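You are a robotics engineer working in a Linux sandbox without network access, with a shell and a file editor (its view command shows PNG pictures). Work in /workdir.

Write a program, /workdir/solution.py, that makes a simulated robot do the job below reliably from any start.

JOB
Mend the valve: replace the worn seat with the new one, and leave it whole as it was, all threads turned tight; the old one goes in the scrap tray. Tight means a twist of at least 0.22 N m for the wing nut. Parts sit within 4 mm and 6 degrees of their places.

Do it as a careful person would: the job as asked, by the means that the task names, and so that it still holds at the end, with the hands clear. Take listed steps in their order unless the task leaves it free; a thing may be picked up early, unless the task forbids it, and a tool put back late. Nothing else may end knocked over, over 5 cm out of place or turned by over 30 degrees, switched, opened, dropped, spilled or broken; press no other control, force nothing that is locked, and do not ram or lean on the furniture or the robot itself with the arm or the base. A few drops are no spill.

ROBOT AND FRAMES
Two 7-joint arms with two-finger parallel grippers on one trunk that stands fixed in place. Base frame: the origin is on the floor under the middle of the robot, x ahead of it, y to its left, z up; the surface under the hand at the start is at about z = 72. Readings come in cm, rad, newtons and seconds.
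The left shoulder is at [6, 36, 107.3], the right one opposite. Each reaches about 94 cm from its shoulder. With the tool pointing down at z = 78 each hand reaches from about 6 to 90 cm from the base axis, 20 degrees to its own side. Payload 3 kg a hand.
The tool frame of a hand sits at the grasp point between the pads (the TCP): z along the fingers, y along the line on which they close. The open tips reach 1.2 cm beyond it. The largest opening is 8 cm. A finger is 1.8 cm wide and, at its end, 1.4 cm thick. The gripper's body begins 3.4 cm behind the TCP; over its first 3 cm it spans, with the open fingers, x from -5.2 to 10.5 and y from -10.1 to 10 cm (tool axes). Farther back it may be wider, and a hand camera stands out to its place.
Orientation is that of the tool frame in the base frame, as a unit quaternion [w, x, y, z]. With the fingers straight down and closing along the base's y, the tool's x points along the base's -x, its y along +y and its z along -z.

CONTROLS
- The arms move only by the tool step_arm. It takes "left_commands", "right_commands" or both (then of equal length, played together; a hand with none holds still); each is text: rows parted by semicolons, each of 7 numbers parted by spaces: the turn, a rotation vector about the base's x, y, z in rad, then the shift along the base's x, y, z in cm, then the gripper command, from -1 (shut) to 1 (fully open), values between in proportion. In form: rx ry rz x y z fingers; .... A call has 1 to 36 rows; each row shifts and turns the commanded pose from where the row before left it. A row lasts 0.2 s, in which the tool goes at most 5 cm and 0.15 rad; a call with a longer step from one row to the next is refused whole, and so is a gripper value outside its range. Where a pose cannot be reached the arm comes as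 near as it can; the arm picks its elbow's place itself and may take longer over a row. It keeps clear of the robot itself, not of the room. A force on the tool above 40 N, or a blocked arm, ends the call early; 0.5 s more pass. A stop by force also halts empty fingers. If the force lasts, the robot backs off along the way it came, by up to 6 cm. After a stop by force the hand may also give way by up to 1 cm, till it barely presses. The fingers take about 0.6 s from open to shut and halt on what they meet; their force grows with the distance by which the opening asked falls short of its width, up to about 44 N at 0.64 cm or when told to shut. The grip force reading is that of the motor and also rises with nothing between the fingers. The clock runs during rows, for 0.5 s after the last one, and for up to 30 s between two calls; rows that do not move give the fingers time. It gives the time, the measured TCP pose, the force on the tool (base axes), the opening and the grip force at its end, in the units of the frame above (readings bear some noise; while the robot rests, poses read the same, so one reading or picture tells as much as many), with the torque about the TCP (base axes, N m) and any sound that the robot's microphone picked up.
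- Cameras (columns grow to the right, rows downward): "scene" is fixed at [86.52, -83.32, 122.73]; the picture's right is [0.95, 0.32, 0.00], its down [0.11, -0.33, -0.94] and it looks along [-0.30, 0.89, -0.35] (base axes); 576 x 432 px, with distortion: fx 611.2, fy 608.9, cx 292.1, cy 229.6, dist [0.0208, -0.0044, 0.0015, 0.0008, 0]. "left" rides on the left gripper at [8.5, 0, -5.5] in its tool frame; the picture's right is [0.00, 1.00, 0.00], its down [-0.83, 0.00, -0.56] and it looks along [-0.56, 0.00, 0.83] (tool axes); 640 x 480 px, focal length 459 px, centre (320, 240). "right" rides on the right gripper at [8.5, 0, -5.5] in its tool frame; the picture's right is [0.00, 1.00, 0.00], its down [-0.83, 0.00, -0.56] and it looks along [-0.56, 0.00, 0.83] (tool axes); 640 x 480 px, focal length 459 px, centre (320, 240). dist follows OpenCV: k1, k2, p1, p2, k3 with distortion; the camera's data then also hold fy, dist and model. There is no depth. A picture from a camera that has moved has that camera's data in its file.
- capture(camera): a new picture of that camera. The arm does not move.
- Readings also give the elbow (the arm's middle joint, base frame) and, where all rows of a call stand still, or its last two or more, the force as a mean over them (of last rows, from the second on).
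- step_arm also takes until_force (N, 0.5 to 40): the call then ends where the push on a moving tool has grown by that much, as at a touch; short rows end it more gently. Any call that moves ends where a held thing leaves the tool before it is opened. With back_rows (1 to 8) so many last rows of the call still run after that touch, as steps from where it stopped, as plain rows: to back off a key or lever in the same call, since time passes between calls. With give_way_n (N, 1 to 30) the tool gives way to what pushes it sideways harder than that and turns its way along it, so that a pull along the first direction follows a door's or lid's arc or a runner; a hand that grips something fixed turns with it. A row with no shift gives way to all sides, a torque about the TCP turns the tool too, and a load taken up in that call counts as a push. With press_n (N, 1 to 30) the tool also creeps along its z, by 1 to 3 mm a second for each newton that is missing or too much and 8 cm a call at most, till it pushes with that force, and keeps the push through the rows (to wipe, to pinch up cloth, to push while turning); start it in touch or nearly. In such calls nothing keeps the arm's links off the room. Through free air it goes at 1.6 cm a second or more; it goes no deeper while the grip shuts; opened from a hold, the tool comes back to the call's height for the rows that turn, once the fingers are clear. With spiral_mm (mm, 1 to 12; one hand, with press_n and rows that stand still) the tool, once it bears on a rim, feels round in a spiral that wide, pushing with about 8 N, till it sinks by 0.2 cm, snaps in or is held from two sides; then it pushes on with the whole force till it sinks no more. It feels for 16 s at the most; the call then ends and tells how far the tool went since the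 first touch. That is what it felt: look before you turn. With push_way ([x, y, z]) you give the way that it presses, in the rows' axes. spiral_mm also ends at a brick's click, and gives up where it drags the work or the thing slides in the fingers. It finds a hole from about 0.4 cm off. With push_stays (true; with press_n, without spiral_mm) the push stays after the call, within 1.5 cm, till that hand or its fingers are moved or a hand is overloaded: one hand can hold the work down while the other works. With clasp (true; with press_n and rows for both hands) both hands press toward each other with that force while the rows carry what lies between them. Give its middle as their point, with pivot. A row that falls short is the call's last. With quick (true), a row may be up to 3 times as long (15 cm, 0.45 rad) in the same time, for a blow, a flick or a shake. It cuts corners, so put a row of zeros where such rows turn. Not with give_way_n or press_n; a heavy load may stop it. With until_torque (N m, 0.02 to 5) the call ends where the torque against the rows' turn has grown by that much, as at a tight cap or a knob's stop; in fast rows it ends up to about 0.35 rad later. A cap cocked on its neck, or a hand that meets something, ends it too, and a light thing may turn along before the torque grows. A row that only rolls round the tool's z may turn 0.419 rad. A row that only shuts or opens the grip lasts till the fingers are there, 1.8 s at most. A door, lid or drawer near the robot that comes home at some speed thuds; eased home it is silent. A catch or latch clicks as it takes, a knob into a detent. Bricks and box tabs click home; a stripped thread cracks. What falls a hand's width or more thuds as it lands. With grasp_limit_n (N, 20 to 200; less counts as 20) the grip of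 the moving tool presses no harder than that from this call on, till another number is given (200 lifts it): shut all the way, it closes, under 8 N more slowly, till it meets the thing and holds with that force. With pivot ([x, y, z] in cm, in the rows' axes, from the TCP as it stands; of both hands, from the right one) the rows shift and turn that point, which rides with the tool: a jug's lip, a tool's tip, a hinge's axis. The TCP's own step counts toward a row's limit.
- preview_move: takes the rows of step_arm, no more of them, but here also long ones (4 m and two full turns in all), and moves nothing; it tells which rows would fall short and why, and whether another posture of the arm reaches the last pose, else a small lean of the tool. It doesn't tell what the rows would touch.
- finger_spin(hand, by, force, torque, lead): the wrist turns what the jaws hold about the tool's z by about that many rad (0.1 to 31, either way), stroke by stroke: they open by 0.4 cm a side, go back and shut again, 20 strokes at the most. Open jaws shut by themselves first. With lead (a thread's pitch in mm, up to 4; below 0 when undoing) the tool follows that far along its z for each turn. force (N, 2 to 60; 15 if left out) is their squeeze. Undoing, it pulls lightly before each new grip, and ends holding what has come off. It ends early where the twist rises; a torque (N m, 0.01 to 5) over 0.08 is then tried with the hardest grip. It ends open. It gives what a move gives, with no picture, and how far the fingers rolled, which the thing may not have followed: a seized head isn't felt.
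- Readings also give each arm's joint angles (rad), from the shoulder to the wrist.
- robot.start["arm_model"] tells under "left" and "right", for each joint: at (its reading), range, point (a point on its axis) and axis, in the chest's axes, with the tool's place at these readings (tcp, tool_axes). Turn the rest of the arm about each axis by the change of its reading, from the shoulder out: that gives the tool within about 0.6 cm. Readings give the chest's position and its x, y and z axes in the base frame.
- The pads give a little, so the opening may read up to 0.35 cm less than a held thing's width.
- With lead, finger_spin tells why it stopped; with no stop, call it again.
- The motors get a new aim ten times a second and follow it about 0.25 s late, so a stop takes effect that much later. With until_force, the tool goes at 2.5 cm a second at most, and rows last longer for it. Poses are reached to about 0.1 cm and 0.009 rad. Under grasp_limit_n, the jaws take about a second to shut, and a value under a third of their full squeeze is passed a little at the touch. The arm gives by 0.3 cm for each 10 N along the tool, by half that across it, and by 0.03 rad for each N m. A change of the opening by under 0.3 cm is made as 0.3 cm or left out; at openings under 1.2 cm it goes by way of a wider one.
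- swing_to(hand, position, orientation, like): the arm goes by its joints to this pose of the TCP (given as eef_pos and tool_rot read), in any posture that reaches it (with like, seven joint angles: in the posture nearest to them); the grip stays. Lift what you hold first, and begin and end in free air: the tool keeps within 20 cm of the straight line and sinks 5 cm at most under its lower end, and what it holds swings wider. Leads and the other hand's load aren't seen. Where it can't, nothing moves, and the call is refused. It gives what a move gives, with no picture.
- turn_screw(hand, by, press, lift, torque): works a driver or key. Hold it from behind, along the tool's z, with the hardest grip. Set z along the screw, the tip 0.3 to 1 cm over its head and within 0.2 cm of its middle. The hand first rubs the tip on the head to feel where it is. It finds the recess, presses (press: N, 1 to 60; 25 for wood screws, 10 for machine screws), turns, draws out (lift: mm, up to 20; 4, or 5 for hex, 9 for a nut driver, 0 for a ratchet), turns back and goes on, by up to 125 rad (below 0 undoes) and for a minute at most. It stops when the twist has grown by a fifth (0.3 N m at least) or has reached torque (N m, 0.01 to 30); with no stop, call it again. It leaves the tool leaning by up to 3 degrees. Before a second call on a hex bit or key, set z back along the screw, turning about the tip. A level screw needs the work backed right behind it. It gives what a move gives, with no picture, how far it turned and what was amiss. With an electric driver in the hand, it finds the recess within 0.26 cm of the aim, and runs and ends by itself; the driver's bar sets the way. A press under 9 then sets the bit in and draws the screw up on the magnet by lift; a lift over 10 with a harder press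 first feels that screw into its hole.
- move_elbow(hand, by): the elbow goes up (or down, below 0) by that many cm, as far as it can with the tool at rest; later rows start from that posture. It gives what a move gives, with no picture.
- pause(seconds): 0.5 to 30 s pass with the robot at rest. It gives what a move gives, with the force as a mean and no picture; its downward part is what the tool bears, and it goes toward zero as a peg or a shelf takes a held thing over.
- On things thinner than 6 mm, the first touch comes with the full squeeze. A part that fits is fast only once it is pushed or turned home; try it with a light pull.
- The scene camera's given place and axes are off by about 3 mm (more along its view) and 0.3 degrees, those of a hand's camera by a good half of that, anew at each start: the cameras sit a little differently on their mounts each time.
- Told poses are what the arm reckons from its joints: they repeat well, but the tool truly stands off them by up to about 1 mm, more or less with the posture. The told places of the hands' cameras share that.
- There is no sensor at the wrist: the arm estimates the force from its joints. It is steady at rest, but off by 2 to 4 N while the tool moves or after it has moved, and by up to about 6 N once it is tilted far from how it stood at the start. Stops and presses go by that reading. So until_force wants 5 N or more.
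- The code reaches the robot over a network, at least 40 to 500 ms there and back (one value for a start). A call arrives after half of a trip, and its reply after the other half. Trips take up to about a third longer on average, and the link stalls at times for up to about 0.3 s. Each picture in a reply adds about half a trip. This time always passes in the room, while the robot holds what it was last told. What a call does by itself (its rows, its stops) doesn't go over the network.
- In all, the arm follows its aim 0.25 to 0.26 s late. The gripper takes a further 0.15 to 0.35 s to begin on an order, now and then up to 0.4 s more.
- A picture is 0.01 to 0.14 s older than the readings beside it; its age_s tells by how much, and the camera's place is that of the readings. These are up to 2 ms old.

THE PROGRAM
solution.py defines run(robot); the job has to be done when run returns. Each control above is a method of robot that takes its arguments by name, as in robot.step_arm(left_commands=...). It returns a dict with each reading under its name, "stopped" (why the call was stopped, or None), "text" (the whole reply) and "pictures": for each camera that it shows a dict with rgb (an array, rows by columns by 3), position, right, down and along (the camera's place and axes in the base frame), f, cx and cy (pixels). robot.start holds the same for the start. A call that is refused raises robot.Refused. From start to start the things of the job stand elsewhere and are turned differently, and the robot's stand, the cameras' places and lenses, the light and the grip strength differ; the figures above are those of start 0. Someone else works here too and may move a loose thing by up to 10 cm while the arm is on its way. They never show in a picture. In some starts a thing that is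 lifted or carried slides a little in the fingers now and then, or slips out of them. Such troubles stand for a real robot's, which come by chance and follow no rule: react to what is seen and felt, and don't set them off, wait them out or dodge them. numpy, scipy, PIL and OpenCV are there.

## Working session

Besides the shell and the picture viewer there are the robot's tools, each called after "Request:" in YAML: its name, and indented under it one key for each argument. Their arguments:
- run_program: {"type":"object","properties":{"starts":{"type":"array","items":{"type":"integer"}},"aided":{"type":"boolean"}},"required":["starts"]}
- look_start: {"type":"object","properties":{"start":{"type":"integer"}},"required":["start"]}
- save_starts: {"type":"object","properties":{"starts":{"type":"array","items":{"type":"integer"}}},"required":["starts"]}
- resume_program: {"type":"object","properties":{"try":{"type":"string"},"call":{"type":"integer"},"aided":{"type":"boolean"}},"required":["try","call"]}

Start 0 reads:
clock: 0.0
left_eef_pos: [51.22, 16.26, 106.77]
left_tool_rot: [0.001, 0.0, 1.0, 0.0]
left_ft_force: [0.0, 0.0, 0.0]
left_moment: [0.0, 0.0, 0.0]
left_grip_width: 8.0
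left_gripper_force: 0.1
left_joint angles: [0.318, -0.157, 0.091, 2.258, 0.017, 1.038, 0.398]
left_elbow: [8.8, 34.29, 139.82]
right_eef_pos: [47.75, -27.83, 112.45]
right_tool_rot: [-0.001, 0.0, 1.0, 0.0]
right_ft_force: [0.0, 0.0, 0.0]
right_moment: [0.0, 0.0, 0.0]
right_grip_width: 8.0
right_gripper_force: 0.0
right_joint angles: [0.098, -0.41, 0.084, 2.354, 0.037, 1.197, 0.162]
right_elbow: [0.89, -35.8, 139.59]
chest position: [0.01, -0.0, 107.3]
chest axes: [[1.0, 0.0, 0.0], [0.0, 1.0, 0.0], [0.0, 0.0, 1.0]]
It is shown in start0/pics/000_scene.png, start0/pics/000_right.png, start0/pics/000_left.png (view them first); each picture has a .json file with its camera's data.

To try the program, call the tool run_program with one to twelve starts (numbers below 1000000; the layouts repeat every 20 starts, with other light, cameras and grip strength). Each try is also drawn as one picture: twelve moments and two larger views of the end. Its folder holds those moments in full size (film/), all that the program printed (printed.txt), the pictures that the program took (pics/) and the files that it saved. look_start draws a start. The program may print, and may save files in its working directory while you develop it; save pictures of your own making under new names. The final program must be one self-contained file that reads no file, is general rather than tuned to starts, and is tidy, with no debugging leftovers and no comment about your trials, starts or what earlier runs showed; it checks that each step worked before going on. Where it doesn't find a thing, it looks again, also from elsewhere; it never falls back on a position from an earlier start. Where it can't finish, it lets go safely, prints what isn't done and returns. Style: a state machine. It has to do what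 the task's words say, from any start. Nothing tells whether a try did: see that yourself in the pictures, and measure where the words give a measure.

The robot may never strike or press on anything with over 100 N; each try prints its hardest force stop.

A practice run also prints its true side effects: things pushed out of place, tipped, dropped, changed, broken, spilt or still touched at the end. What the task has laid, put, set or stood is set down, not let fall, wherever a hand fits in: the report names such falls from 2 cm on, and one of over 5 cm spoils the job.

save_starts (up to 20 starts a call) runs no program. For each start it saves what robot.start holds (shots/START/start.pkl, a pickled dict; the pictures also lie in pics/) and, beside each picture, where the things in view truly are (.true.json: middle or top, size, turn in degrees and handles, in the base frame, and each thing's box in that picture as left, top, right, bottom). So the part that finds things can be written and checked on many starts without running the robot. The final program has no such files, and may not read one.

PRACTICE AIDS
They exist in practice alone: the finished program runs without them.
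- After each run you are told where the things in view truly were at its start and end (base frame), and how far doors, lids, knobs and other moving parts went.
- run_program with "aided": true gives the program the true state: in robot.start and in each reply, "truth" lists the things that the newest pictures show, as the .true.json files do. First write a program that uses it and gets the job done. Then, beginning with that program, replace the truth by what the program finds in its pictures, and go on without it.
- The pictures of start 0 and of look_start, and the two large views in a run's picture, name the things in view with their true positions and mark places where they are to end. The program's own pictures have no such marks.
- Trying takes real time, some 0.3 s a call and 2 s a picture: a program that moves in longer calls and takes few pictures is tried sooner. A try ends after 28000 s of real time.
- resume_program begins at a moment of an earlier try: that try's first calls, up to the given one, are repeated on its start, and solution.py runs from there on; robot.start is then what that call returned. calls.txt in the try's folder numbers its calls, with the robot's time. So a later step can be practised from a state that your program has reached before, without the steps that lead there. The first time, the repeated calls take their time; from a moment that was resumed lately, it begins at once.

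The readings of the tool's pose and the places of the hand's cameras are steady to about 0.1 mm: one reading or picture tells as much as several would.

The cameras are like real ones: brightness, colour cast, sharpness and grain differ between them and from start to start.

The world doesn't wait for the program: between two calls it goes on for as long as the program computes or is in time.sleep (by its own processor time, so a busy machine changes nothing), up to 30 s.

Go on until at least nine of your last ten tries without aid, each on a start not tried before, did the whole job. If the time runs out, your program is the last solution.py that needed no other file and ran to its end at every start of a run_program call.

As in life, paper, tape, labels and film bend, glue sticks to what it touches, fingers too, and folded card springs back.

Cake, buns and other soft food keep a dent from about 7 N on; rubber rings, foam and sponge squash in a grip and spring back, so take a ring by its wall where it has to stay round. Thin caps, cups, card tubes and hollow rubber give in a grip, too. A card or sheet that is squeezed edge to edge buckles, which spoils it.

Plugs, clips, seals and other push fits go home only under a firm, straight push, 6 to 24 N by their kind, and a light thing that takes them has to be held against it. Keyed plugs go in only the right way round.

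```bash
cd /workdir; ls -laR . | head -50; cat start0/pics/*.json; nproc; free -g; python3 -c "import cv2, numpy, scipy; print(cv2.__version__, numpy.__version__, scipy.__version__)"; python3 --version
```

```text
.:
total 16
drwxr-xr-x  4 agent agent 4096 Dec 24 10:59 .
drwxr-xr-x 22 root  root  4096 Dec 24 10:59 ..
drwxr-xr-x  2 agent agent 4096 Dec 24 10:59 pics
drwxr-xr-x  3 agent agent 4096 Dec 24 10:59 start0

./pics:
total 8
drwxr-xr-x 2 agent agent 4096 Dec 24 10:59 .
drwxr-xr-x 4 agent agent 4096 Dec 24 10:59 ..

./start0:
total 12
drwxr-xr-x 3 agent agent 4096 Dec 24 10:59 .
drwxr-xr-x 4 agent agent 4096 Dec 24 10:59 ..
drwxr-xr-x 2 agent agent 4096 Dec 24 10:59 pics

./start0/pics:
total 1128
drwxr-xr-x 2 agent agent   4096 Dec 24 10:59 .
drwxr-xr-x 3 agent agent   4096 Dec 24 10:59 ..
-rw-r--r-- 1 agent agent    195 Jan  1  1970 000_left.json
-rw-r--r-- 1 agent agent 374334 Jan  1  1970 000_left.png
-rw-r--r-- 1 agent agent    196 Jan  1  1970 000_right.json
-rw-r--r-- 1 agent agent 388828 Jan  1  1970 000_right.png
-rw-r--r-- 1 agent agent    274 Jan  1  1970 000_scene.json
-rw-r--r-- 1 agent agent 367910 Jan  1  1970 000_scene.png
{"position": [42.69, 16.24, 112.23], "right": [-0.0002, 1.0, -0.0012], "down": [0.8252, 0.0009, 0.5648], "along": [0.5648, -0.0009, -0.8252], "f": 459.1, "cx": 320.0, "cy": 240.0, "age_s": 0.022}{"position": [39.28, -27.87, 117.94], "right": [-0.0005, 1.0, -0.0007], "down": [0.8266, 0.0008, 0.5628], "along": [0.5628, -0.0004, -0.8266], "f": 459.1, "cx": 320.0, "cy": 240.0, "age_s": 0.027}{"position": [86.52, -83.32, 122.73], "right": [0.9483, 0.3175, 0.0], "down": [0.1119, -0.3341, -0.9359], "along": [-0.2972, 0.8874, -0.3523], "f": 611.2, "cx": 292.1, "cy": 229.6, "fy": 608.9, "dist": [0.0208, -0.0044, 0.0015, 0.0008, 0], "model":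 "radial", "age_s": 0.105}2
               total        used        free      shared  buff/cache   available
Mem:               3           0           3           0           0           3
Swap:              0           0           0
4.12.0 2.3.5 1.16.1
Python 3.13.15
```

View /workdir/start0/pics/000_scene.png

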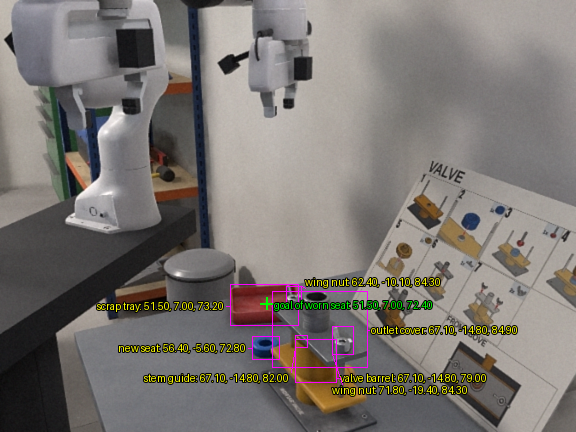

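View /workdir/start0/pics/000_right.png

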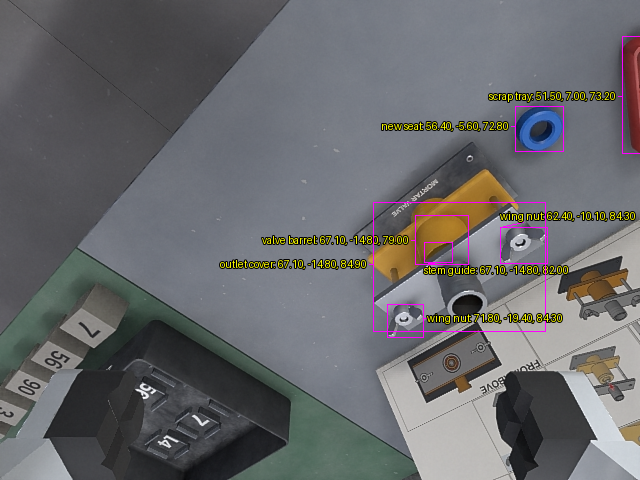

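View /workdir/start0/pics/000_left.png

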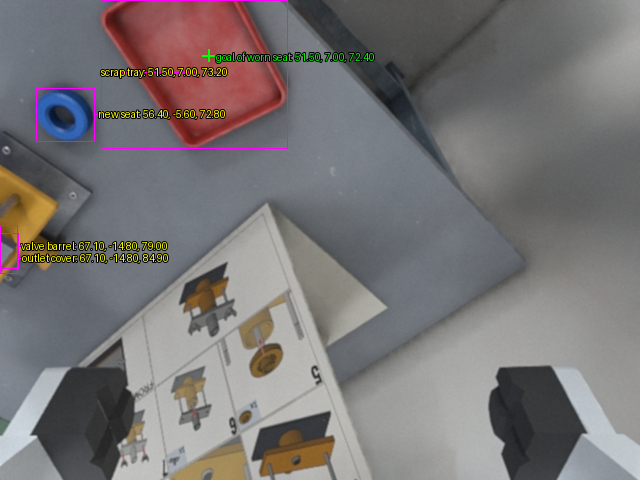

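Request:
save_starts:
  starts: [0,1,2,3,4,5,6,7,8,9,10,11,12,13,14,15,16,17,18,19]

```text
shots/0: start.pkl, pics/000_scene.true.json, pics/000_right.true.json, pics/000_left.true.json
shots/1: start.pkl, pics/000_scene.true.json, pics/000_right.true.json, pics/000_left.true.json
shots/2: start.pkl, pics/000_scene.true.json, pics/000_right.true.json, pics/000_left.true.json
shots/3: start.pkl, pics/000_scene.true.json, pics/000_right.true.json, pics/000_left.true.json
shots/4: start.pkl, pics/000_scene.true.json, pics/000_right.true.json, pics/000_left.true.json
shots/5: start.pkl, pics/000_scene.true.json, pics/000_right.true.json, pics/000_left.true.json
shots/6: start.pkl, pics/000_scene.true.json, pics/000_right.true.json, pics/000_left.true.json
shots/7: start.pkl, pics/000_scene.true.json, pics/000_right.true.json, pics/000_left.true.json
shots/8: start.pkl, pics/000_scene.true.json, pics/000_right.true.json, pics/000_left.true.json
shots/9: start.pkl, pics/000_scene.true.json, pics/000_right.true.json, pics/000_left.true.json
shots/10: start.pkl, pics/000_scene.true.json, pics/000_right.true.json, pics/000_left.true.json
shots/11: start.pkl, pics/000_scene.true.json, pics/000_right.true.json, pics/000_left.true.json
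shots/12: start.pkl, pics/000_scene.true.json, pics/000_right.true.json, pics/000_left.true.json
shots/13: start.pkl, pics/000_scene.true.json, pics/000_right.true.json, pics/000_left.true.json
shots/14: start.pkl, pics/000_scene.true.json, pics/000_right.true.json, pics/000_left.true.json
shots/15: start.pkl, pics/000_scene.true.json, pics/000_right.true.json, pics/000_left.true.json
shots/16: start.pkl, pics/000_scene.true.json, pics/000_right.true.json, pics/000_left.true.json
shots/17: start.pkl, pics/000_scene.true.json, pics/000_right.true.json, pics/000_left.true.json
shots/18: start.pkl, pics/000_scene.true.json, pics/000_right.true.json, pics/000_left.true.json
shots/19: start.pkl, pics/000_scene.true.json, pics/000_right.true.json, pics/000_left.true.json
```

```bash
cd /workdir; ls shots/0 shots/0/pics; cat shots/0/pics/000_right.true.json; echo; cat shots/0/pics/000_scene.true.json; python3 -c "
import pickle
d=pickle.load(open('shots/0/start.pkl','rb'))
for k,v in d.items():
    if k=='pictures':
        for c,p in v.items(): print(c,{a:(b if a!='rgb' else b.shape) for a,b in p.items()})
    else: print(k,repr(v))
"
```

```text
shots/0:
pics
start.pkl

shots/0/pics:
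000_left.json
000_left.png
000_left.true.json
000_right.json
000_right.png
000_right.true.json
000_scene.json
000_scene.png
000_scene.true.json
{"time_s": 0.0, "things": [{"name": "new seat", "centre": [56.4, -5.6, 72.8], "size": [4.2, 4.2, 1.6], "yaw": -79.0, "tilt": 0, "foot_top_z": [72.0, 73.6], "box": [515, 106, 563, 151]}, {"name": "valve barrel", "centre": [67.1, -14.8, 79.0], "size": [5.6, 5.6, 5.0], "yaw": -45.0, "tilt": 0, "foot_top_z": [76.5, 81.5], "box": [415, 215, 468, 264]}, {"name": "stem guide", "centre": [67.1, -14.8, 82.0], "size": [5.6, 5.6, 2.1], "yaw": -45.0, "tilt": 0, "foot_top_z": [81.0, 83.1], "box": [424, 242, 452, 262]}, {"name": "outlet cover", "centre": [67.1, -14.8, 84.9], "size": [16.0, 5.6, 5.2], "yaw": -45.0, "tilt": 0, "foot_top_z": [82.3, 87.5], "box": [373, 202, 545, 331]}, {"name": "wing nut", "centre": [62.4, -10.1, 84.3], "size": [4.2, 1.8, 2.5], "yaw": -45.0, "tilt": 0, "foot_top_z": [83.1, 85.6], "box": [500, 227, 547, 263]}, {"name": "wing nut", "centre": [71.8, -19.4, 84.3], "size": [4.2, 1.8, 2.5], "yaw": -45.0, "tilt": 0, "foot_top_z": [83.1, 85.6], "box": [387, 304, 423, 337]}, {"name": "scrap", "top": [51.5, 7.0, 72.4], "size": [9.4, 11.4], "yaw": -64.0}, {"name": "scrap tray", "centre": [51.5, 7.0, 73.2], "size": [10.0, 12.0, 2.5], "yaw": -64.0, "tilt": 0, "foot_top_z": [72.0, 74.5], "box": [622, 36, 640, 153]}]}
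{"time_s": 0.0, "things": [{"name": "new seat", "centre": [56.4, -5.6, 72.8], "size": [4.2, 4.2, 1.6], "yaw": -79.0, "tilt": 0, "foot_top_z": [72.0, 73.6], "box": [252, 336, 279, 359]}, {"name": "valve barrel", "centre": [67.1, -14.8, 79.0], "size": [5.6, 5.6, 5.0], "yaw": -45.0, "tilt": 0, "foot_top_z": [76.5, 81.5], "box": [295, 339, 336, 382]}, {"name": "stem guide", "centre": [67.1, -14.8, 82.0], "size": [5.6, 5.6, 2.1], "yaw": -45.0, "tilt": 0, "foot_top_z": [81.0, 83.1], "box": [295, 335, 307, 347]}, {"name": "outlet cover", "centre": [67.1, -14.8, 84.9], "size": [16.0, 5.6, 5.2], "yaw": -45.0, "tilt": 0, "foot_top_z": [82.3, 87.5], "box": [272, 291, 367, 367]}, {"name": "wing nut", "centre": [62.4, -10.1, 84.3], "size": [4.2, 1.8, 2.5], "yaw": -45.0, "tilt": 0, "foot_top_z": [83.1, 85.6], "box": [286, 286, 301, 308]}, {"name": "wing nut", "centre": [71.8, -19.4, 84.3], "size": [4.2, 1.8, 2.5], "yaw": -45.0, "tilt": 0, "foot_top_z": [83.1, 85.6], "box": [332, 326, 353, 354]}, {"name": "scrap", "top": [51.5, 7.0, 72.4], "size": [9.4, 11.4], "yaw": -64.0}, {"name": "scrap tray", "centre": [51.5, 7.0, 73.2], "size": [10.0, 12.0, 2.5], "yaw": -64.0, "tilt": 0, "foot_top_z": [72.0, 74.5], "box": [230, 284, 298, 325]}]}stopped None
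text 'clock: 0.0\nleft_eef_pos: [51.22, 16.26, 106.77]\nleft_tool_rot: [0.001, 0.0, 1.0, 0.0]\nleft_ft_force: [0.0, 0.0, 0.0]\nleft_moment: [0.0, 0.0, 0.0]\nleft_grip_width: 8.0\nleft_gripper_force: 0.1\nleft_joint angles: [0.318, -0.157, 0.091, 2.258, 0.017, 1.038, 0.398]\nleft_elbow: [8.8, 34.29, 139.82]\nright_eef_pos: [47.75, -27.83, 112.45]\nright_tool_rot: [-0.001, 0.0, 1.0, 0.0]\nright_ft_force: [0.0, 0.0, 0.0]\nright_moment: [0.0, 0.0, 0.0]\nright_grip_width: 8.0\nright_gripper_force: 0.0\nright_joint angles: [0.098, -0.41, 0.084, 2.354, 0.037, 1.197, 0.162]\nright_elbow: [0.89, -35.8, 139.59]\nchest position: [0.01, -0.0, 107.3]\nchest axes: [[1.0, 0.0, 0.0], [0.0, 1.0, 0.0], [0.0, 0.0, 1.0]]'
clock 0.0
left_eef_pos [51.22, 16.26, 106.77]
left_tool_rot [0.001, 0.0, 1.0, 0.0]
left_ft_force [0.0, 0.0, 0.0]
left_moment [0.0, 0.0, 0.0]
left_grip_width 8.0
left_gripper_force 0.1
left_joint angles [0.318, -0.157, 0.091, 2.258, 0.017, 1.038, 0.398]
left_elbow [8.8, 34.29, 139.82]
right_eef_pos [47.75, -27.83, 112.45]
right_tool_rot [-0.001, 0.0, 1.0, 0.0]
right_ft_force [0.0, 0.0, 0.0]
right_moment [0.0, 0.0, 0.0]
right_grip_width 8.0
right_gripper_force 0.0
right_joint angles [0.098, -0.41, 0.084, 2.354, 0.037, 1.197, 0.162]
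right_elbow [0.89, -35.8, 139.59]
chest position [0.01, -0.0, 107.3]
chest axes [[1.0, 0.0, 0.0], [0.0, 1.0, 0.0], [0.0, 0.0, 1.0]]
scene {'position': array([ 86.52, -83.32, 122.73]), 'right': array([0.9483, 0.3175, 0.    ]), 'down': array([ 0.1119, -0.3341, -0.9359]), 'along': array([-0.2972,  0.8874, -0.3523]), 'f': 611.2, 'cx': 292.1, 'cy': 229.6, 'fy': 608.9, 'dist': array([ 0.0208, -0.0044,  0.0015,  0.0008,  0.    ]), 'model': 'radial', 'age_s': 0.105, 'rgb': (432, 576, 3)}
right {'position': array([ 39.28, -27.87, 117.94]), 'right': array([-5.e-04,  1.e+00, -7.e-04]), 'down': array([8.266e-01, 8.000e-04, 5.628e-01]), 'along': array([ 5.628e-01, -4.000e-04, -8.266e-01]), 'f': 459.1, 'cx': 320.0, 'cy': 240.0, 'age_s': 0.027, 'rgb': (480, 640, 3)}
left {'position': array([ 42.69,  16.24, 112.23]), 'right': array([-2.0e-04,  1.0e+00, -1.2e-03]), 'down': array([0.8252, 0.0009, 0.5648]), 'along': array([ 0.5648, -0.0009, -0.8252]), 'f': 459.1, 'cx': 320.0, 'cy': 240.0, 'age_s': 0.022, 'rgb': (480, 640, 3)}
arm_model {'left': {'at': [0.31678, -0.15708, 0.09146, 2.25828, 0.01676, 1.03795, 0.39846], 'range': [[-2.86234, 2.86234], [-1.72788, 1.72788], [-2.86234, 2.86234], [0.10472, 3.03687], [-2.86234, 2.86234], [-0.57596, 3.12414], [-3.64774, 2.07694]], 'point': [[6.0, 36.0, 0.0], [6.0, 36.0, 0.0], [1.3, 37.54, 31.21], [8.78, 34.3, 32.5], [43.09, 19.69, 20.16], [43.09, 19.69, 20.16], [51.21, 16.27, 9.48]], 'axis': [[0.0, 0.0, -1.0], [0.3115, 0.9502, 0.0], [0.1487, -0.0487, -0.9877], [0.3959, 0.9182, 0.0143], [-0.7946, 0.3348, 0.5065], [0.3882, 0.9216, -0.0002], [-0.0015, 0.0008, 1.0]], 'slides': [False, False, False, False, False, False, False], 'tcp': [51.23, 16.26, -0.52], 'tool_axes': [[-1.0, 0.0002, -0.0015], [0.0002, 1.0, -0.0008], [0.0015, -0.0008, -1.0]]}, 'right':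 {'at': [0.09826, -0.41068, 0.08412, 2.3548, 0.03595, 1.19747, 0.16232], 'range': [[-2.86234, 2.86234], [-1.72788, 1.72788], [-2.86234, 2.86234], [0.10472, 3.03687], [-2.86234, 2.86234], [-0.57596, 3.12414], [-3.64774, 2.07694]], 'point': [[6.0, -36.0, 0.0], [6.0, -36.0, 0.0], [-6.55, -37.24, 28.97], [0.88, -35.81, 32.25], [39.08, -29.25, 25.88], [39.08, -29.25, 25.88], [47.75, -27.83, 15.17]], 'axis': [[0.0, 0.0, 1.0], [-0.0981, 0.9952, 0.0], [-0.3973, -0.0392, 0.9169], [-0.1745, 0.9841, -0.0336], [0.9185, 0.1504, -0.3658], [-0.1616, 0.9869, 0.0], [-0.001, -0.0002, -1.0]], 'slides': [False, False, False, False, False, False, False], 'tcp': [47.74, -27.83, 5.17], 'tool_axes': [[-1.0, 0.0, 0.001], [0.0, 1.0, -0.0002], [-0.001, -0.0002, -1.0]]}}
```

```bash
cd /workdir; mkdir -p tmp; python3 -c "
import pickle,numpy as np,cv2
ims=[]
for s in range(20):
    d=pickle.load(open(f'shots/{s}/start.pkl','rb'))
    im=d['pictures']['scene']['rgb'][:,:,::-1].copy()
    cv2.putText(im,str(s),(10,30),0,1,(0,0,255),2)
    ims.append(cv2.resize(im,(576,432)))
for k in range(0,20,6):
    g=ims[k:k+6]
    while len(g)<6: g.append(g[0]*0)
    cv2.imwrite(f'tmp/scene{k}.png',np.vstack([np.hstack(g[:3]),np.hstack(g[3:])]))
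"
```

```text
(no output)
```

View /workdir/tmp/scene0.png

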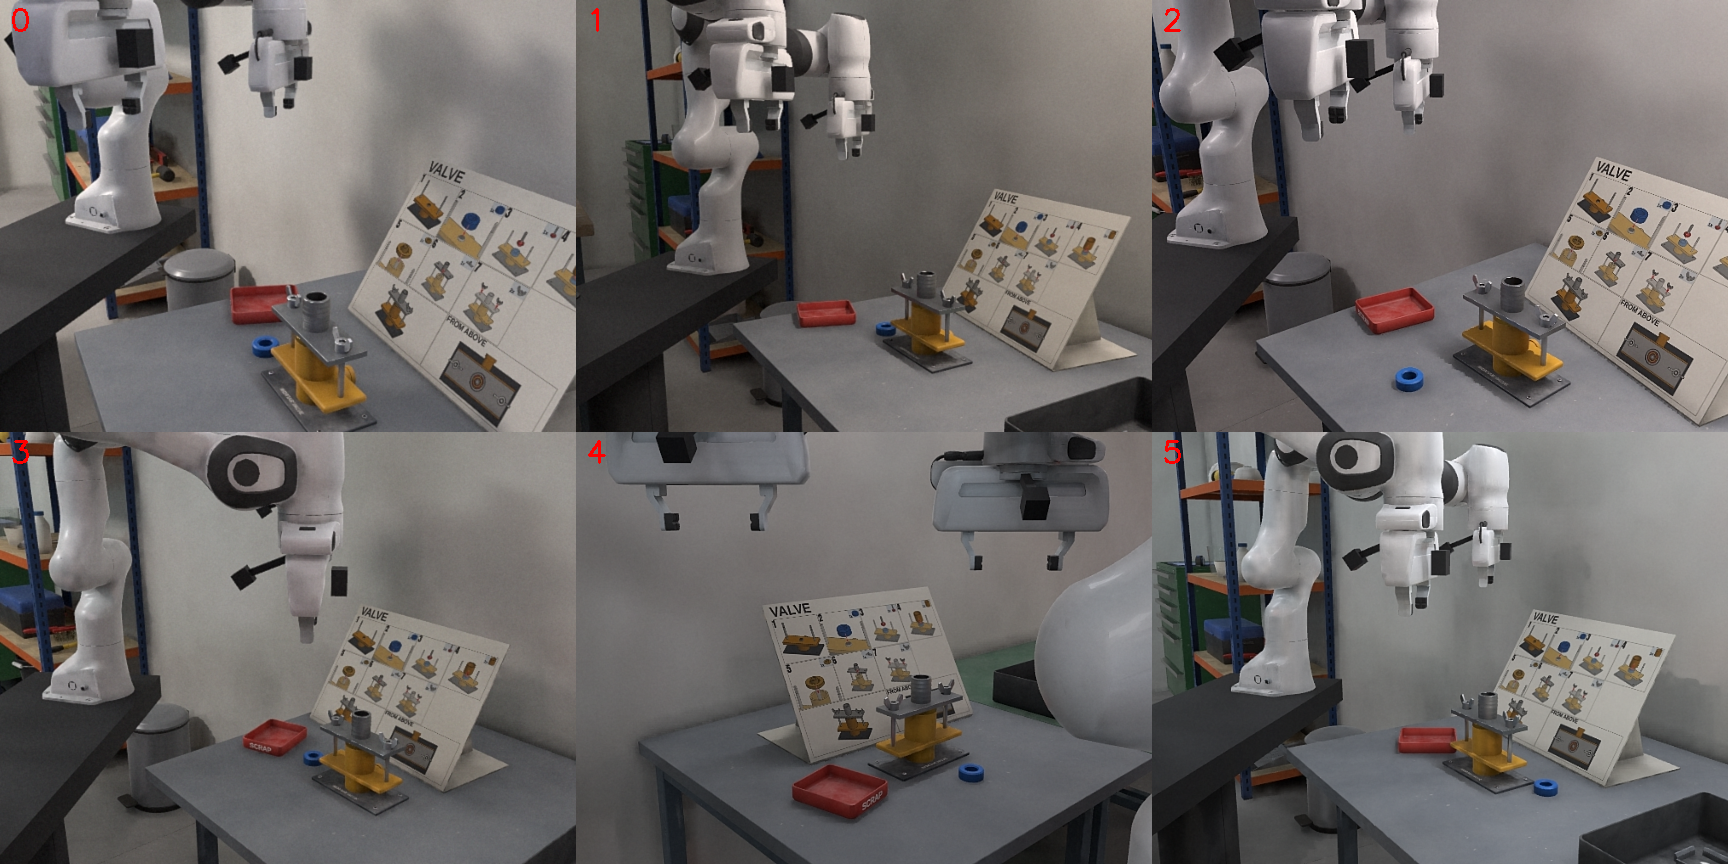

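```bash
cd /workdir; python3 -c "
import json,pickle,numpy as np
for s in range(20):
    T={}
    for c in ['scene','left','right']:
        for t in json.load(open(f'shots/{s}/pics/000_{c}.true.json'))['things']:
            key=(t['name'],tuple(t.get('centre',t.get('top'))))
            T[key]=t
    d=pickle.load(open(f'shots/{s}/start.pkl','rb'))
    print(s,'L',d['left_eef_pos'],'R',d['right_eef_pos'],'cam',d['pictures']['scene']['position'], d['chest position'])
    print('   ','; '.join(f\"{k[0]} {k[1]} {t['yaw']}\"+(str(t['size']) if s<3 else '') for k,t in sorted(T.items()) if k[0] not in ('scrap','stem guide','valve barrel')))
"
```

```text
0 L [51.22, 16.26, 106.77] R [47.75, -27.83, 112.45] cam [ 86.52 -83.32 122.73] [0.01, -0.0, 107.3]
    new seat (56.4, -5.6, 72.8) -79.0[4.2, 4.2, 1.6]; outlet cover (67.1, -14.8, 84.9) -45.0[16.0, 5.6, 5.2]; scrap tray (51.5, 7.0, 73.2) -64.0[10.0, 12.0, 2.5]; wing nut (62.4, -10.1, 84.3) -45.0[4.2, 1.8, 2.5]; wing nut (71.8, -19.4, 84.3) -45.0[4.2, 1.8, 2.5]
1 L [50.17, 14.47, 108.07] R [49.23, -27.07, 115.26] cam [  90.16 -111.71  117.45] [-0.02, 0.01, 107.32]
    new seat (60.9, 3.9, 72.8) -5.0[4.2, 4.2, 1.6]; outlet cover (70.6, -4.2, 84.9) -45.0[16.0, 5.6, 5.2]; scrap tray (46.2, 8.4, 73.2) -63.0[10.0, 12.0, 2.5]; wing nut (66.0, 0.5, 84.3) -45.0[4.2, 1.8, 2.5]; wing nut (75.3, -8.8, 84.3) -45.0[4.2, 1.8, 2.5]
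2 L [52.84, 12.08, 106.39] R [49.65, -28.96, 114.24] cam [ 68.63 -90.86 125.48] [0.01, -0.0, 107.29]
    new seat (55.7, -16.2, 72.8) -113.0[4.2, 4.2, 1.6]; outlet cover (70.6, -11.2, 84.9) -45.0[16.0, 5.6, 5.2]; scrap tray (49.8, 4.0, 73.2) -56.0[10.0, 12.0, 2.5]; wing nut (66.0, -6.6, 84.3) -45.0[4.2, 1.8, 2.5]; wing nut (75.3, -15.9, 84.3) -45.0[4.2, 1.8, 2.5]
3 L [58.95, 22.57, 114.69] R [62.19, -23.27, 108.99] cam [  67.68 -106.4   130.98] [0.01, 0.01, 107.29]
    leaflet (80.1, 17.9, 85.3) -50.0; new seat (61.5, 6.1, 72.8) 32.0; outlet cover (70.6, -4.2, 84.9) -45.0; scrap tray (52.7, 14.4, 73.2) -25.0; wing nut (66.0, 0.5, 84.3) -45.0; wing nut (75.3, -8.8, 84.3) -45.0
4 L [33.25, 4.72, 114.96] R [44.37, -28.42, 109.85] cam [-30.93 -15.03 116.01] [0.01, -0.0, 107.3]
    new seat (64.1, -26.7, 72.8) 23.0; outlet cover (70.6, -18.3, 84.9) -45.0; scrap tray (55.5, -5.6, 73.2) -31.0; wing nut (66.0, -13.6, 84.3) -45.0; wing nut (75.3, -23.0, 84.3) -45.0
5 L [62.45, 20.9, 106.19] R [57.92, -25.37, 105.72] cam [  81.88 -115.01  116.26] [0.01, 0.0, 107.3]
    leaflet (82.0, 12.2, 85.3) -49.0; new seat (78.3, -13.6, 72.8) -173.0; outlet cover (67.1, -7.7, 84.9) -45.0; scrap tray (52.8, 4.6, 73.2) 102.0; wing nut (62.4, -3.0, 84.3) -45.0; wing nut (71.8, -12.4, 84.3) -45.0
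6 L [51.07, 15.41, 113.42] R [53.04, -27.83, 110.92] cam [  99.22 -102.38  138.6 ] [-0.0, -0.01, 107.28]
    new seat (72.3, 6.4, 72.8) -169.0; outlet cover (70.6, -4.2, 84.9) -45.0; scrap tray (53.9, 0.3, 73.2) -83.0; wing nut (66.0, 0.5, 84.3) -45.0; wing nut (75.3, -8.8, 84.3) -45.0
7 L [60.57, 17.25, 107.67] R [48.41, -26.22, 114.39] cam [ 99.16 -77.03 112.8 ] [-0.01, -0.01, 107.31]
    leaflet (91.7, 15.2, 85.3) -45.0; new seat (84.9, -1.7, 72.8) -144.0; outlet cover (74.2, -7.7, 84.9) -45.0; scrap tray (59.0, 11.7, 73.2) -57.0; wing nut (69.5, -3.0, 84.3) -45.0; wing nut (78.8, -12.4, 84.3) -45.0
8 L [63.35, 16.92, 110.83] R [44.27, -34.34, 107.21] cam [ 91.89 -77.79 125.36] [0.01, 0.0, 107.31]
    leaflet (82.0, 8.5, 85.3) -40.0; new seat (70.7, -21.2, 72.8) -151.0; outlet cover (63.6, -11.2, 84.9) -45.0; wing nut (58.9, -6.6, 84.3) -45.0; wing nut (68.2, -15.9, 84.3) -45.0
9 L [43.55, 52.61, 112.07] R [40.5, 6.64, 110.9] cam [-12.18  -2.87 122.72] [0.0, 0.0, 107.31]
    leaflet (59.5, 69.2, 85.3) -3.0; new seat (53.3, 49.3, 72.8) 66.0; outlet cover (62.9, 42.0, 84.9) 0.0; scrap tray (45.6, 29.6, 73.2) -34.0; wing nut (56.3, 42.0, 84.3) 0.0; wing nut (69.5, 42.0, 84.3) 0.0
10 L [63.37, 13.85, 112.64] R [47.02, -21.35, 105.08] cam [-13.06  23.89 106.47] [-0.0, -0.0, 107.31]
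    leaflet (84.6, 15.3, 85.3) -45.0; new seat (70.3, -23.0, 72.8) 147.0; outlet cover (70.6, -4.2, 84.9) -45.0; scrap tray (56.6, 4.9, 73.2) -175.0; wing nut (66.0, 0.5, 84.3) -45.0; wing nut (75.3, -8.8, 84.3) -45.0
11 L [66.95, 18.02, 112.53] R [57.56, -30.45, 106.45] cam [104.56 -89.1  126.32] [-0.0, -0.01, 107.32]
    new seat (65.3, -26.3, 72.8) -110.0; outlet cover (70.6, -11.2, 84.9) -45.0; scrap tray (63.2, 16.8, 73.2) -46.0; wing nut (66.0, -6.6, 84.3) -45.0; wing nut (75.3, -15.9, 84.3) -45.0
12 L [67.25, 18.48, 113.72] R [45.78, -23.88, 105.11] cam [ 61.3  -85.08 121.59] [0.01, -0.0, 107.3]
    leaflet (90.1, 5.8, 85.3) -55.0; new seat (67.0, -12.1, 72.8) 162.0; outlet cover (70.6, -4.2, 84.9) -45.0; scrap tray (49.9, 1.3, 73.2) -13.0; wing nut (66.0, 0.5, 84.3) -45.0; wing nut (75.3, -8.8, 84.3) -45.0
13 L [57.5, 19.01, 109.32] R [53.33, -31.95, 107.95] cam [-13.84  23.62 109.63] [-0.0, 0.0, 107.29]
    leaflet (85.8, 16.9, 85.3) -61.0; new seat (69.8, -17.7, 72.8) 130.0; outlet cover (70.6, -4.2, 84.9) -45.0; scrap tray (56.5, 5.6, 73.2) -45.0; wing nut (66.0, 0.5, 84.3) -45.0; wing nut (75.3, -8.8, 84.3) -45.0
14 L [47.21, 21.43, 115.21] R [44.49, -26.09, 106.32] cam [ 74.6  -73.57 124.59] [-0.01, -0.03, 107.31]
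    new seat (59.0, -9.5, 72.8) 106.0; outlet cover (70.6, -4.2, 84.9) -45.0; scrap tray (49.4, 10.9, 73.2) -66.0; wing nut (66.0, 0.5, 84.3) -45.0; wing nut (75.3, -8.8, 84.3) -45.0
15 L [56.9, 15.07, 115.93] R [46.76, -22.11, 111.88] cam [ 82.06 -82.09 118.4 ] [-0.01, -0.0, 107.31]
    new seat (75.0, -15.4, 72.8) -28.0; outlet cover (67.1, -7.7, 84.9) -45.0; wing nut (62.4, -3.0, 84.3) -45.0; wing nut (71.8, -12.4, 84.3) -45.0
16 L [51.7, 15.34, 106.99] R [48.35, -34.5, 109.85] cam [ 87.9  -75.1  116.77] [-0.01, 0.01, 107.3]
    leaflet (76.9, 13.9, 85.3) -41.0; new seat (73.6, -6.3, 72.8) 129.0; outlet cover (63.6, -11.2, 84.9) -45.0; scrap tray (47.1, 3.5, 73.2) -53.0; wing nut (58.9, -6.6, 84.3) -45.0; wing nut (68.2, -15.9, 84.3) -45.0
17 L [53.03, 15.79, 115.13] R [60.04, -30.16, 108.45] cam [-17.74  20.97 112.94] [0.01, 0.01, 107.32]
    leaflet (75.0, 13.5, 85.3) -41.0; new seat (55.6, -9.1, 72.8) 51.0; outlet cover (67.1, -7.7, 84.9) -45.0; scrap tray (44.6, 4.3, 73.2) -34.0; test cube (80.8, -49.7, 74.5) -48.0; wing nut (62.4, -3.0, 84.3) -45.0; wing nut (71.8, -12.4, 84.3) -45.0
18 L [59.7, 27.37, 107.28] R [49.15, -27.1, 110.05] cam [112.3  -99.23 141.55] [-0.0, 0.01, 107.29]
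    leaflet (84.7, 17.7, 85.3) -32.0; new seat (79.0, -18.5, 72.8) -109.0; outlet cover (70.6, -4.2, 84.9) -45.0; scrap tray (57.3, 11.4, 73.2) -80.0; wing nut (66.0, 0.5, 84.3) -45.0; wing nut (75.3, -8.8, 84.3) -45.0
19 L [62.75, 19.79, 114.73] R [55.53, -39.74, 106.18] cam [  87.54 -120.95  126.56] [-0.0, 0.01, 107.29]
    leaflet (84.1, 9.9, 85.3) -45.0; new seat (78.9, -22.0, 72.8) 146.0; outlet cover (70.6, -11.2, 84.9) -45.0; test cube (84.4, -53.2, 74.5) -48.0; wing nut (66.0, -6.6, 84.3) -45.0; wing nut (75.3, -15.9, 84.3) -45.0
```

View /workdir/tmp/scene6.png

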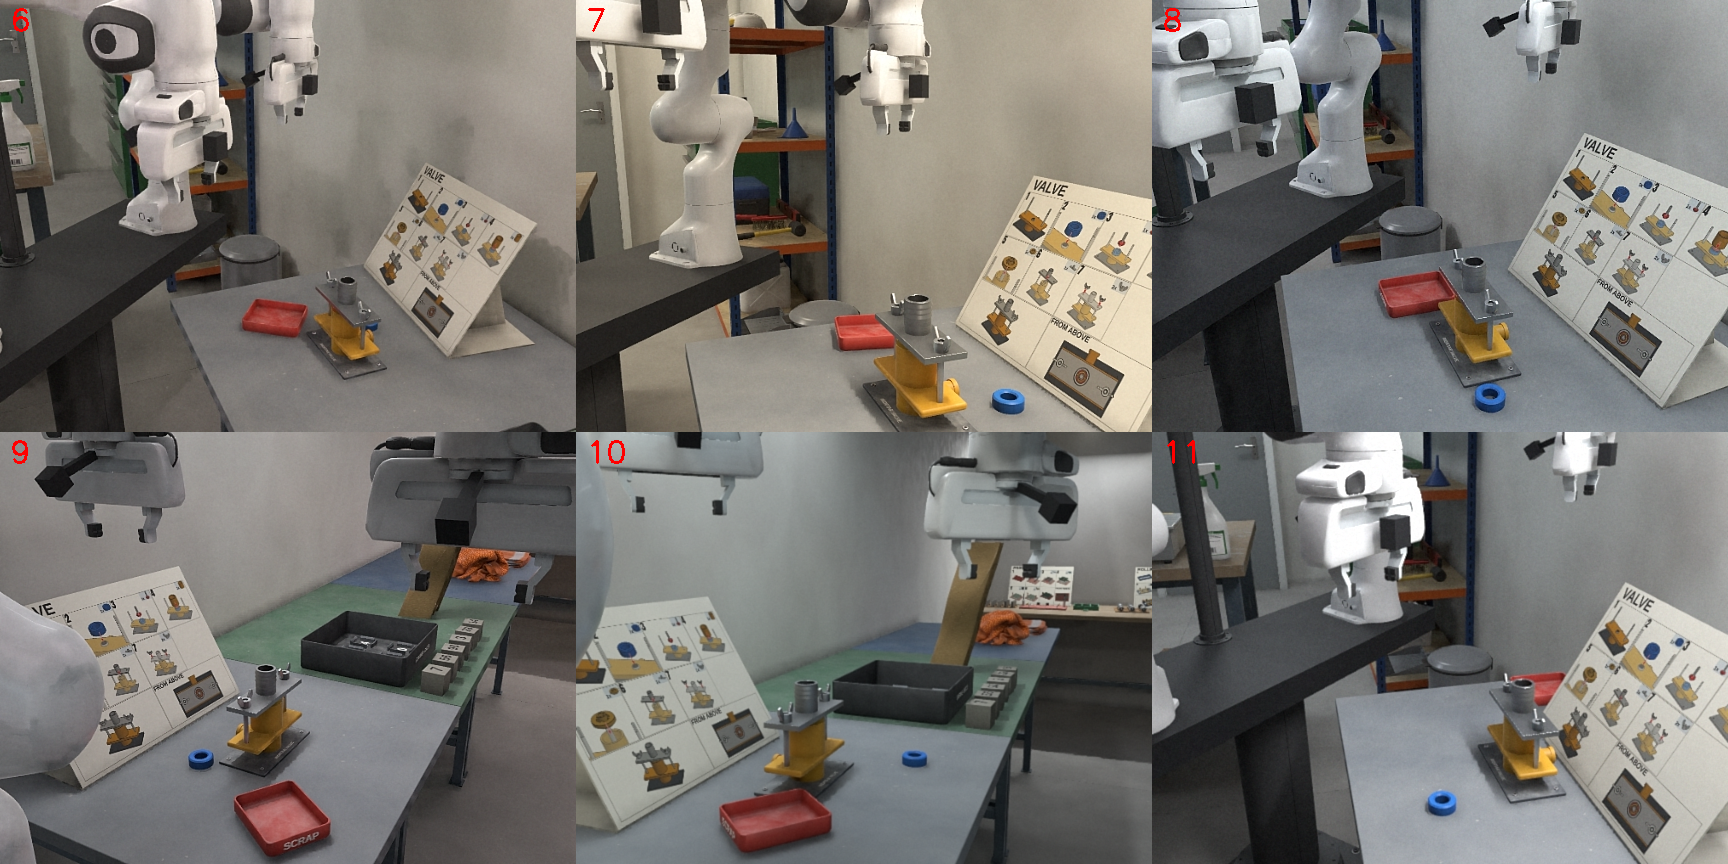

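View /workdir/tmp/scene12.png

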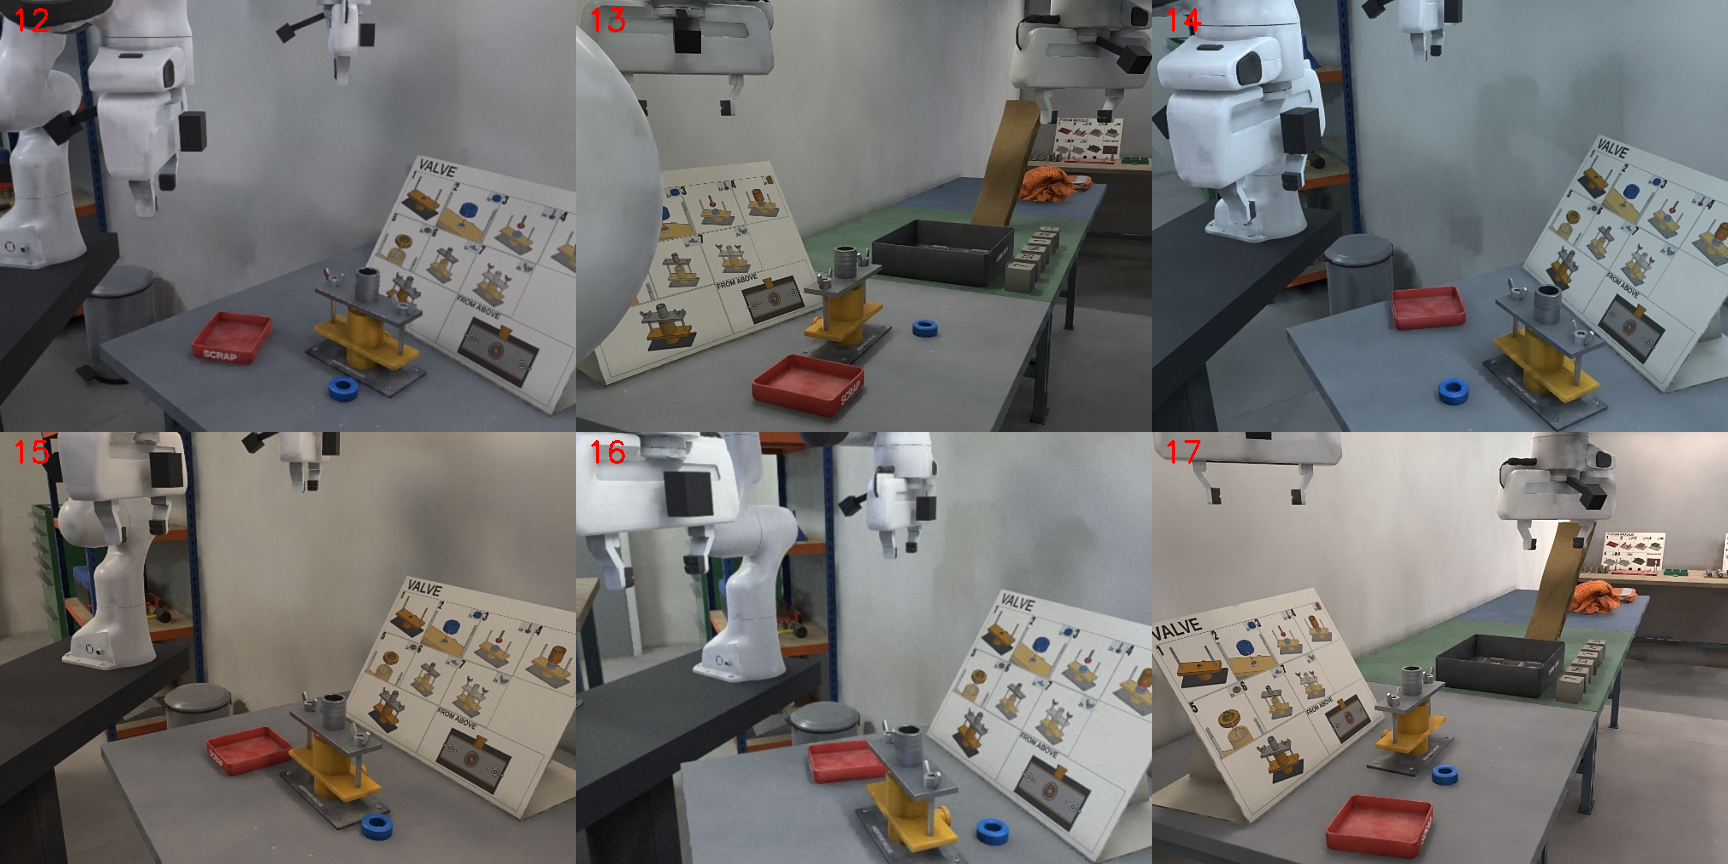

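```bash
cd /workdir; mkdir -p dev; cat > dev/base.py <<'EOF'
import math, pickle
import numpy as np
import cv2
from scipy.spatial.transform import Rotation as Rot

def quat_R(q):
    return Rot.from_quat([q[1], q[2], q[3], q[0]]).as_matrix()
def R_quat(R):
    x, y, z, w = Rot.from_matrix(R).as_quat()
    return [float(w), float(x), float(y), float(z)]
def Rz(a):
    return Rot.from_rotvec([0, 0, a]).as_matrix()
def down(yaw, pitch=0.0):
    """yaw: heading the camera looks to; pitch>0 tips the fingers forward"""
    return Rz(yaw) @ Rot.from_rotvec([0, -pitch, 0]).as_matrix() @ np.diag([-1.0, 1.0, -1.0])
CAM_P = np.array([8.5, 0, -5.5]); CAM_A = np.array([-0.5637, 0, 0.826])

class Arm:
    def __init__(s, robot, hand):
        s.r = robot; s.h = hand; s.last = robot.start; s.g = min(1, robot.start[hand + '_grip_width'] / 4 - 1)
    @property
    def p(s): return np.array(s.last[s.h + '_eef_pos'], float)
    @property
    def R(s): return quat_R(s.last[s.h + '_tool_rot'])
    def rows(s, rows, **kw):
        txt = '; '.join(' '.join(f'{v:.5f}' for v in r) for r in rows)
        s.last = s.r.step_arm(**{s.h + '_commands': txt}, **kw)
        return s.last
    def go(s, p=None, R=None, g=None, step=4.0, rstep=0.14, **kw):
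        p = s.p if p is None else np.array(p, float); R = s.R if R is None else R
        if g is not None: s.g = g
        while True:
            d = p - s.p; rv = Rot.from_matrix(R @ s.R.T).as_rotvec()
            n = max(1, math.ceil(np.linalg.norm(d) / step), math.ceil(np.linalg.norm(rv) / rstep))
            s.rows([[*(rv / n), *(d / n), s.g]] * min(n, 36), **kw)
            if n <= 36 or s.last['stopped']: return s.last
    def view(s, target, dist, yaw, pitch):
        R = down(yaw, pitch)
        p = np.array(target) - dist * (R @ CAM_A) - R @ CAM_P
        return s.go(p, R)
    def cap(s):
        s.last = s.r.capture(camera=s.h)
        return s.last['pictures'][s.h]
EOF
cat > dev/e1.py <<'EOF'
def run(robot):
    print(robot.start.get('truth'))
    a = Arm(robot, 'right')
    l = Arm(robot, 'left')
    r = l.go([40, 40, 110]); print(r['text']); print({k: (v if k not in ('text','pictures') else type(v)) for k, v in r.items()}, r['pictures'].keys())
    y = math.radians(45)
    r = a.go([60, -20, 105], down(y, 0.3)); print(r['text'])
    r = robot.capture(camera='right'); print(r['text'], r.keys())
    print(r.get('truth'))
    for t in r['truth']:
        if t['name'] == 'leaflet': L = np.array(t['centre']); print(t)
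    u = np.array([math.cos(y), -math.sin(y), 0])
    for du, dz in ((-9, 6), (0, 6), (9, 6), (-9, 0), (0, 0)):
        r = a.view(L + du * u + [0, 0, dz] + np.array([math.cos(y), math.sin(y), 0]) * (dz * 0.5 - 1), 21, y, 0.35); print(r['text'])
        a.cap()
EOF
cat dev/base.py dev/e1.py > solution.py
```

```text
(no output)
```

Request:
run_program:
  starts: [0]
  aided: true

```text
start 0: the program crashed; ended at 7 s after 5 calls; force stops 0; side effects: none; picture: runs/002_start0/film.png
truly, at the start (base frame, cm): new seat middle [56.4, -5.6, 72.8], turned -79.0 degrees; valve barrel middle [67.1, -14.8, 79.0], turned -45.0 degrees; stem guide middle [67.1, -14.8, 82.0], turned -45.0 degrees; outlet cover middle [67.1, -14.8, 84.9], turned -45.0 degrees; wing nut middle [62.4, -10.1, 84.3], turned -45.0 degrees; wing nut middle [71.8, -19.4, 84.3], turned -45.0 degrees; scrap top [51.5, 7.0, 72.4], turned -64.0 degrees; scrap tray middle [51.5, 7.0, 73.2], turned -64.0 degrees
truly, at the end (base frame, cm): new seat middle [56.4, -5.6, 72.8], turned -79.0 degrees; valve barrel middle [67.1, -14.8, 79.0], turned -45.0 degrees; stem guide middle [67.1, -14.8, 82.0], turned -45.0 degrees; outlet cover middle [67.1, -14.8, 84.9], turned -45.0 degrees; wing nut middle [62.4, -10.1, 84.3], turned -45.0 degrees; wing nut middle [71.8, -19.4, 84.3], turned -45.0 degrees; scrap top [51.5, 7.0, 72.4], turned -64.0 degrees; leaflet middle [86.6, 2.4, 85.3], turned -47.0 degrees; scrap tray middle [51.5, 7.0, 73.2], turned -64.0 degrees
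.0, 'tilt': 0, 'foot_top_z': [81.0, 83.1]}, {'name': 'outlet cover', 'centre': [67.1, -14.8, 84.9], 'size': [16.0, 5.6, 5.2], 'yaw': -45.0, 'tilt': 0, 'foot_top_z': [82.3, 87.5]}, {'name': 'wing nut', 'centre': [62.4, -10.1, 84.3], 'size': [4.2, 1.8, 2.5], 'yaw': -45.0, 'tilt': 0, 'foot_top_z': [83.1, 85.6]}, {'name': 'wing nut', 'centre': [71.8, -19.4, 84.3], 'size': [4.2, 1.8, 2.5], 'yaw': -45.0, 'tilt': 0, 'foot_top_z': [83.1, 85.6]}, {'name': 'scrap', 'top': [51.5, 7.0, 72.4], 'size': [9.4, 11.4], 'yaw': -64.0}, {'name': 'leaflet', 'centre': [86.6, 2.4, 85.3], 'size': [42.0, 19.3, 26.5], 'yaw': -47.0, 'tilt': 0, 'foot_top_z': [72.0, 98.5]}, {'name': 'scrap tray', 'centre': [51.5, 7.0, 73.2], 'size': [10.0, 12.0, 2.5], 'yaw': -64.0, 'tilt': 0, 'foot_top_z': [72.0, 74.5]}]
{'name': 'leaflet', 'centre': [86.6, 2.4, 85.3], 'size': [42.0, 19.3, 26.5], 'yaw': -47.0, 'tilt': 0, 'foot_top_z': [72.0, 98.5]}
clock: 6.7
left_eef_pos: [40.04, 39.94, 110.01]
left_tool_rot: [0.001, 0.0, 1.0, 0.0]
left_ft_force: [-1.5, -1.4, 0.3]
left_moment: [0.24, -0.17, -0.03]
left_grip_width: 8.0
left_gripper_force: 0.1
left_joint angles: [0.098, -0.688, -0.185, 2.62, -0.126, 1.201, -0.002]
left_elbow: [-7.6, 38.9, 136.91]
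right_eef_pos: [76.54, 5.09, 101.28]
right_tool_rot: [0.159, -0.379, 0.909, 0.067]
right_ft_force: [0.2, -0.1, 0.9]
right_moment: [-0.06, 0.01, 0.13]
right_grip_width: 8.0
right_gripper_force: 0.1
right_joint angles: [0.463, 0.766, 0.075, 1.185, 0.056, 0.86, -0.311]
right_elbow: [30.62, -23.0, 124.41]
right joints allow a turn about the tool's z of: [2.618, -3.665]
chest position: [-0.01, -0.01, 107.3]
chest axes: [[1.0, 0.0, 0.0002], [0.0, 1.0, 0.0001], [-0.0002, -0.0001, 1.0]]
Traceback (most recent call last):
  File "solution.py", line 57, in run
    r = a.view(L + du * u + [0, 0, dz] + np.array([math.cos(y), math.sin(y), 0]) * (dz * 0.5 - 1), 21, y, 0.35); print(r['text'])
  File "solution.py", line 40, in view
    return s.go(p, R)
           ~~~~^^^^^^
  File "solution.py", line 33, in go
    d = p - s.p; rv = Rot.from_matrix(R @ s.R.T).as_rotvec()
            ^^^
  File "solution.py", line 22, in p
    def p(s): return np.array(s.last[s.h + '_eef_pos'], float)
                              ~~~~~~^^^^^^^^^^^^^^^^^^
KeyError: 'right_eef_pos'
```

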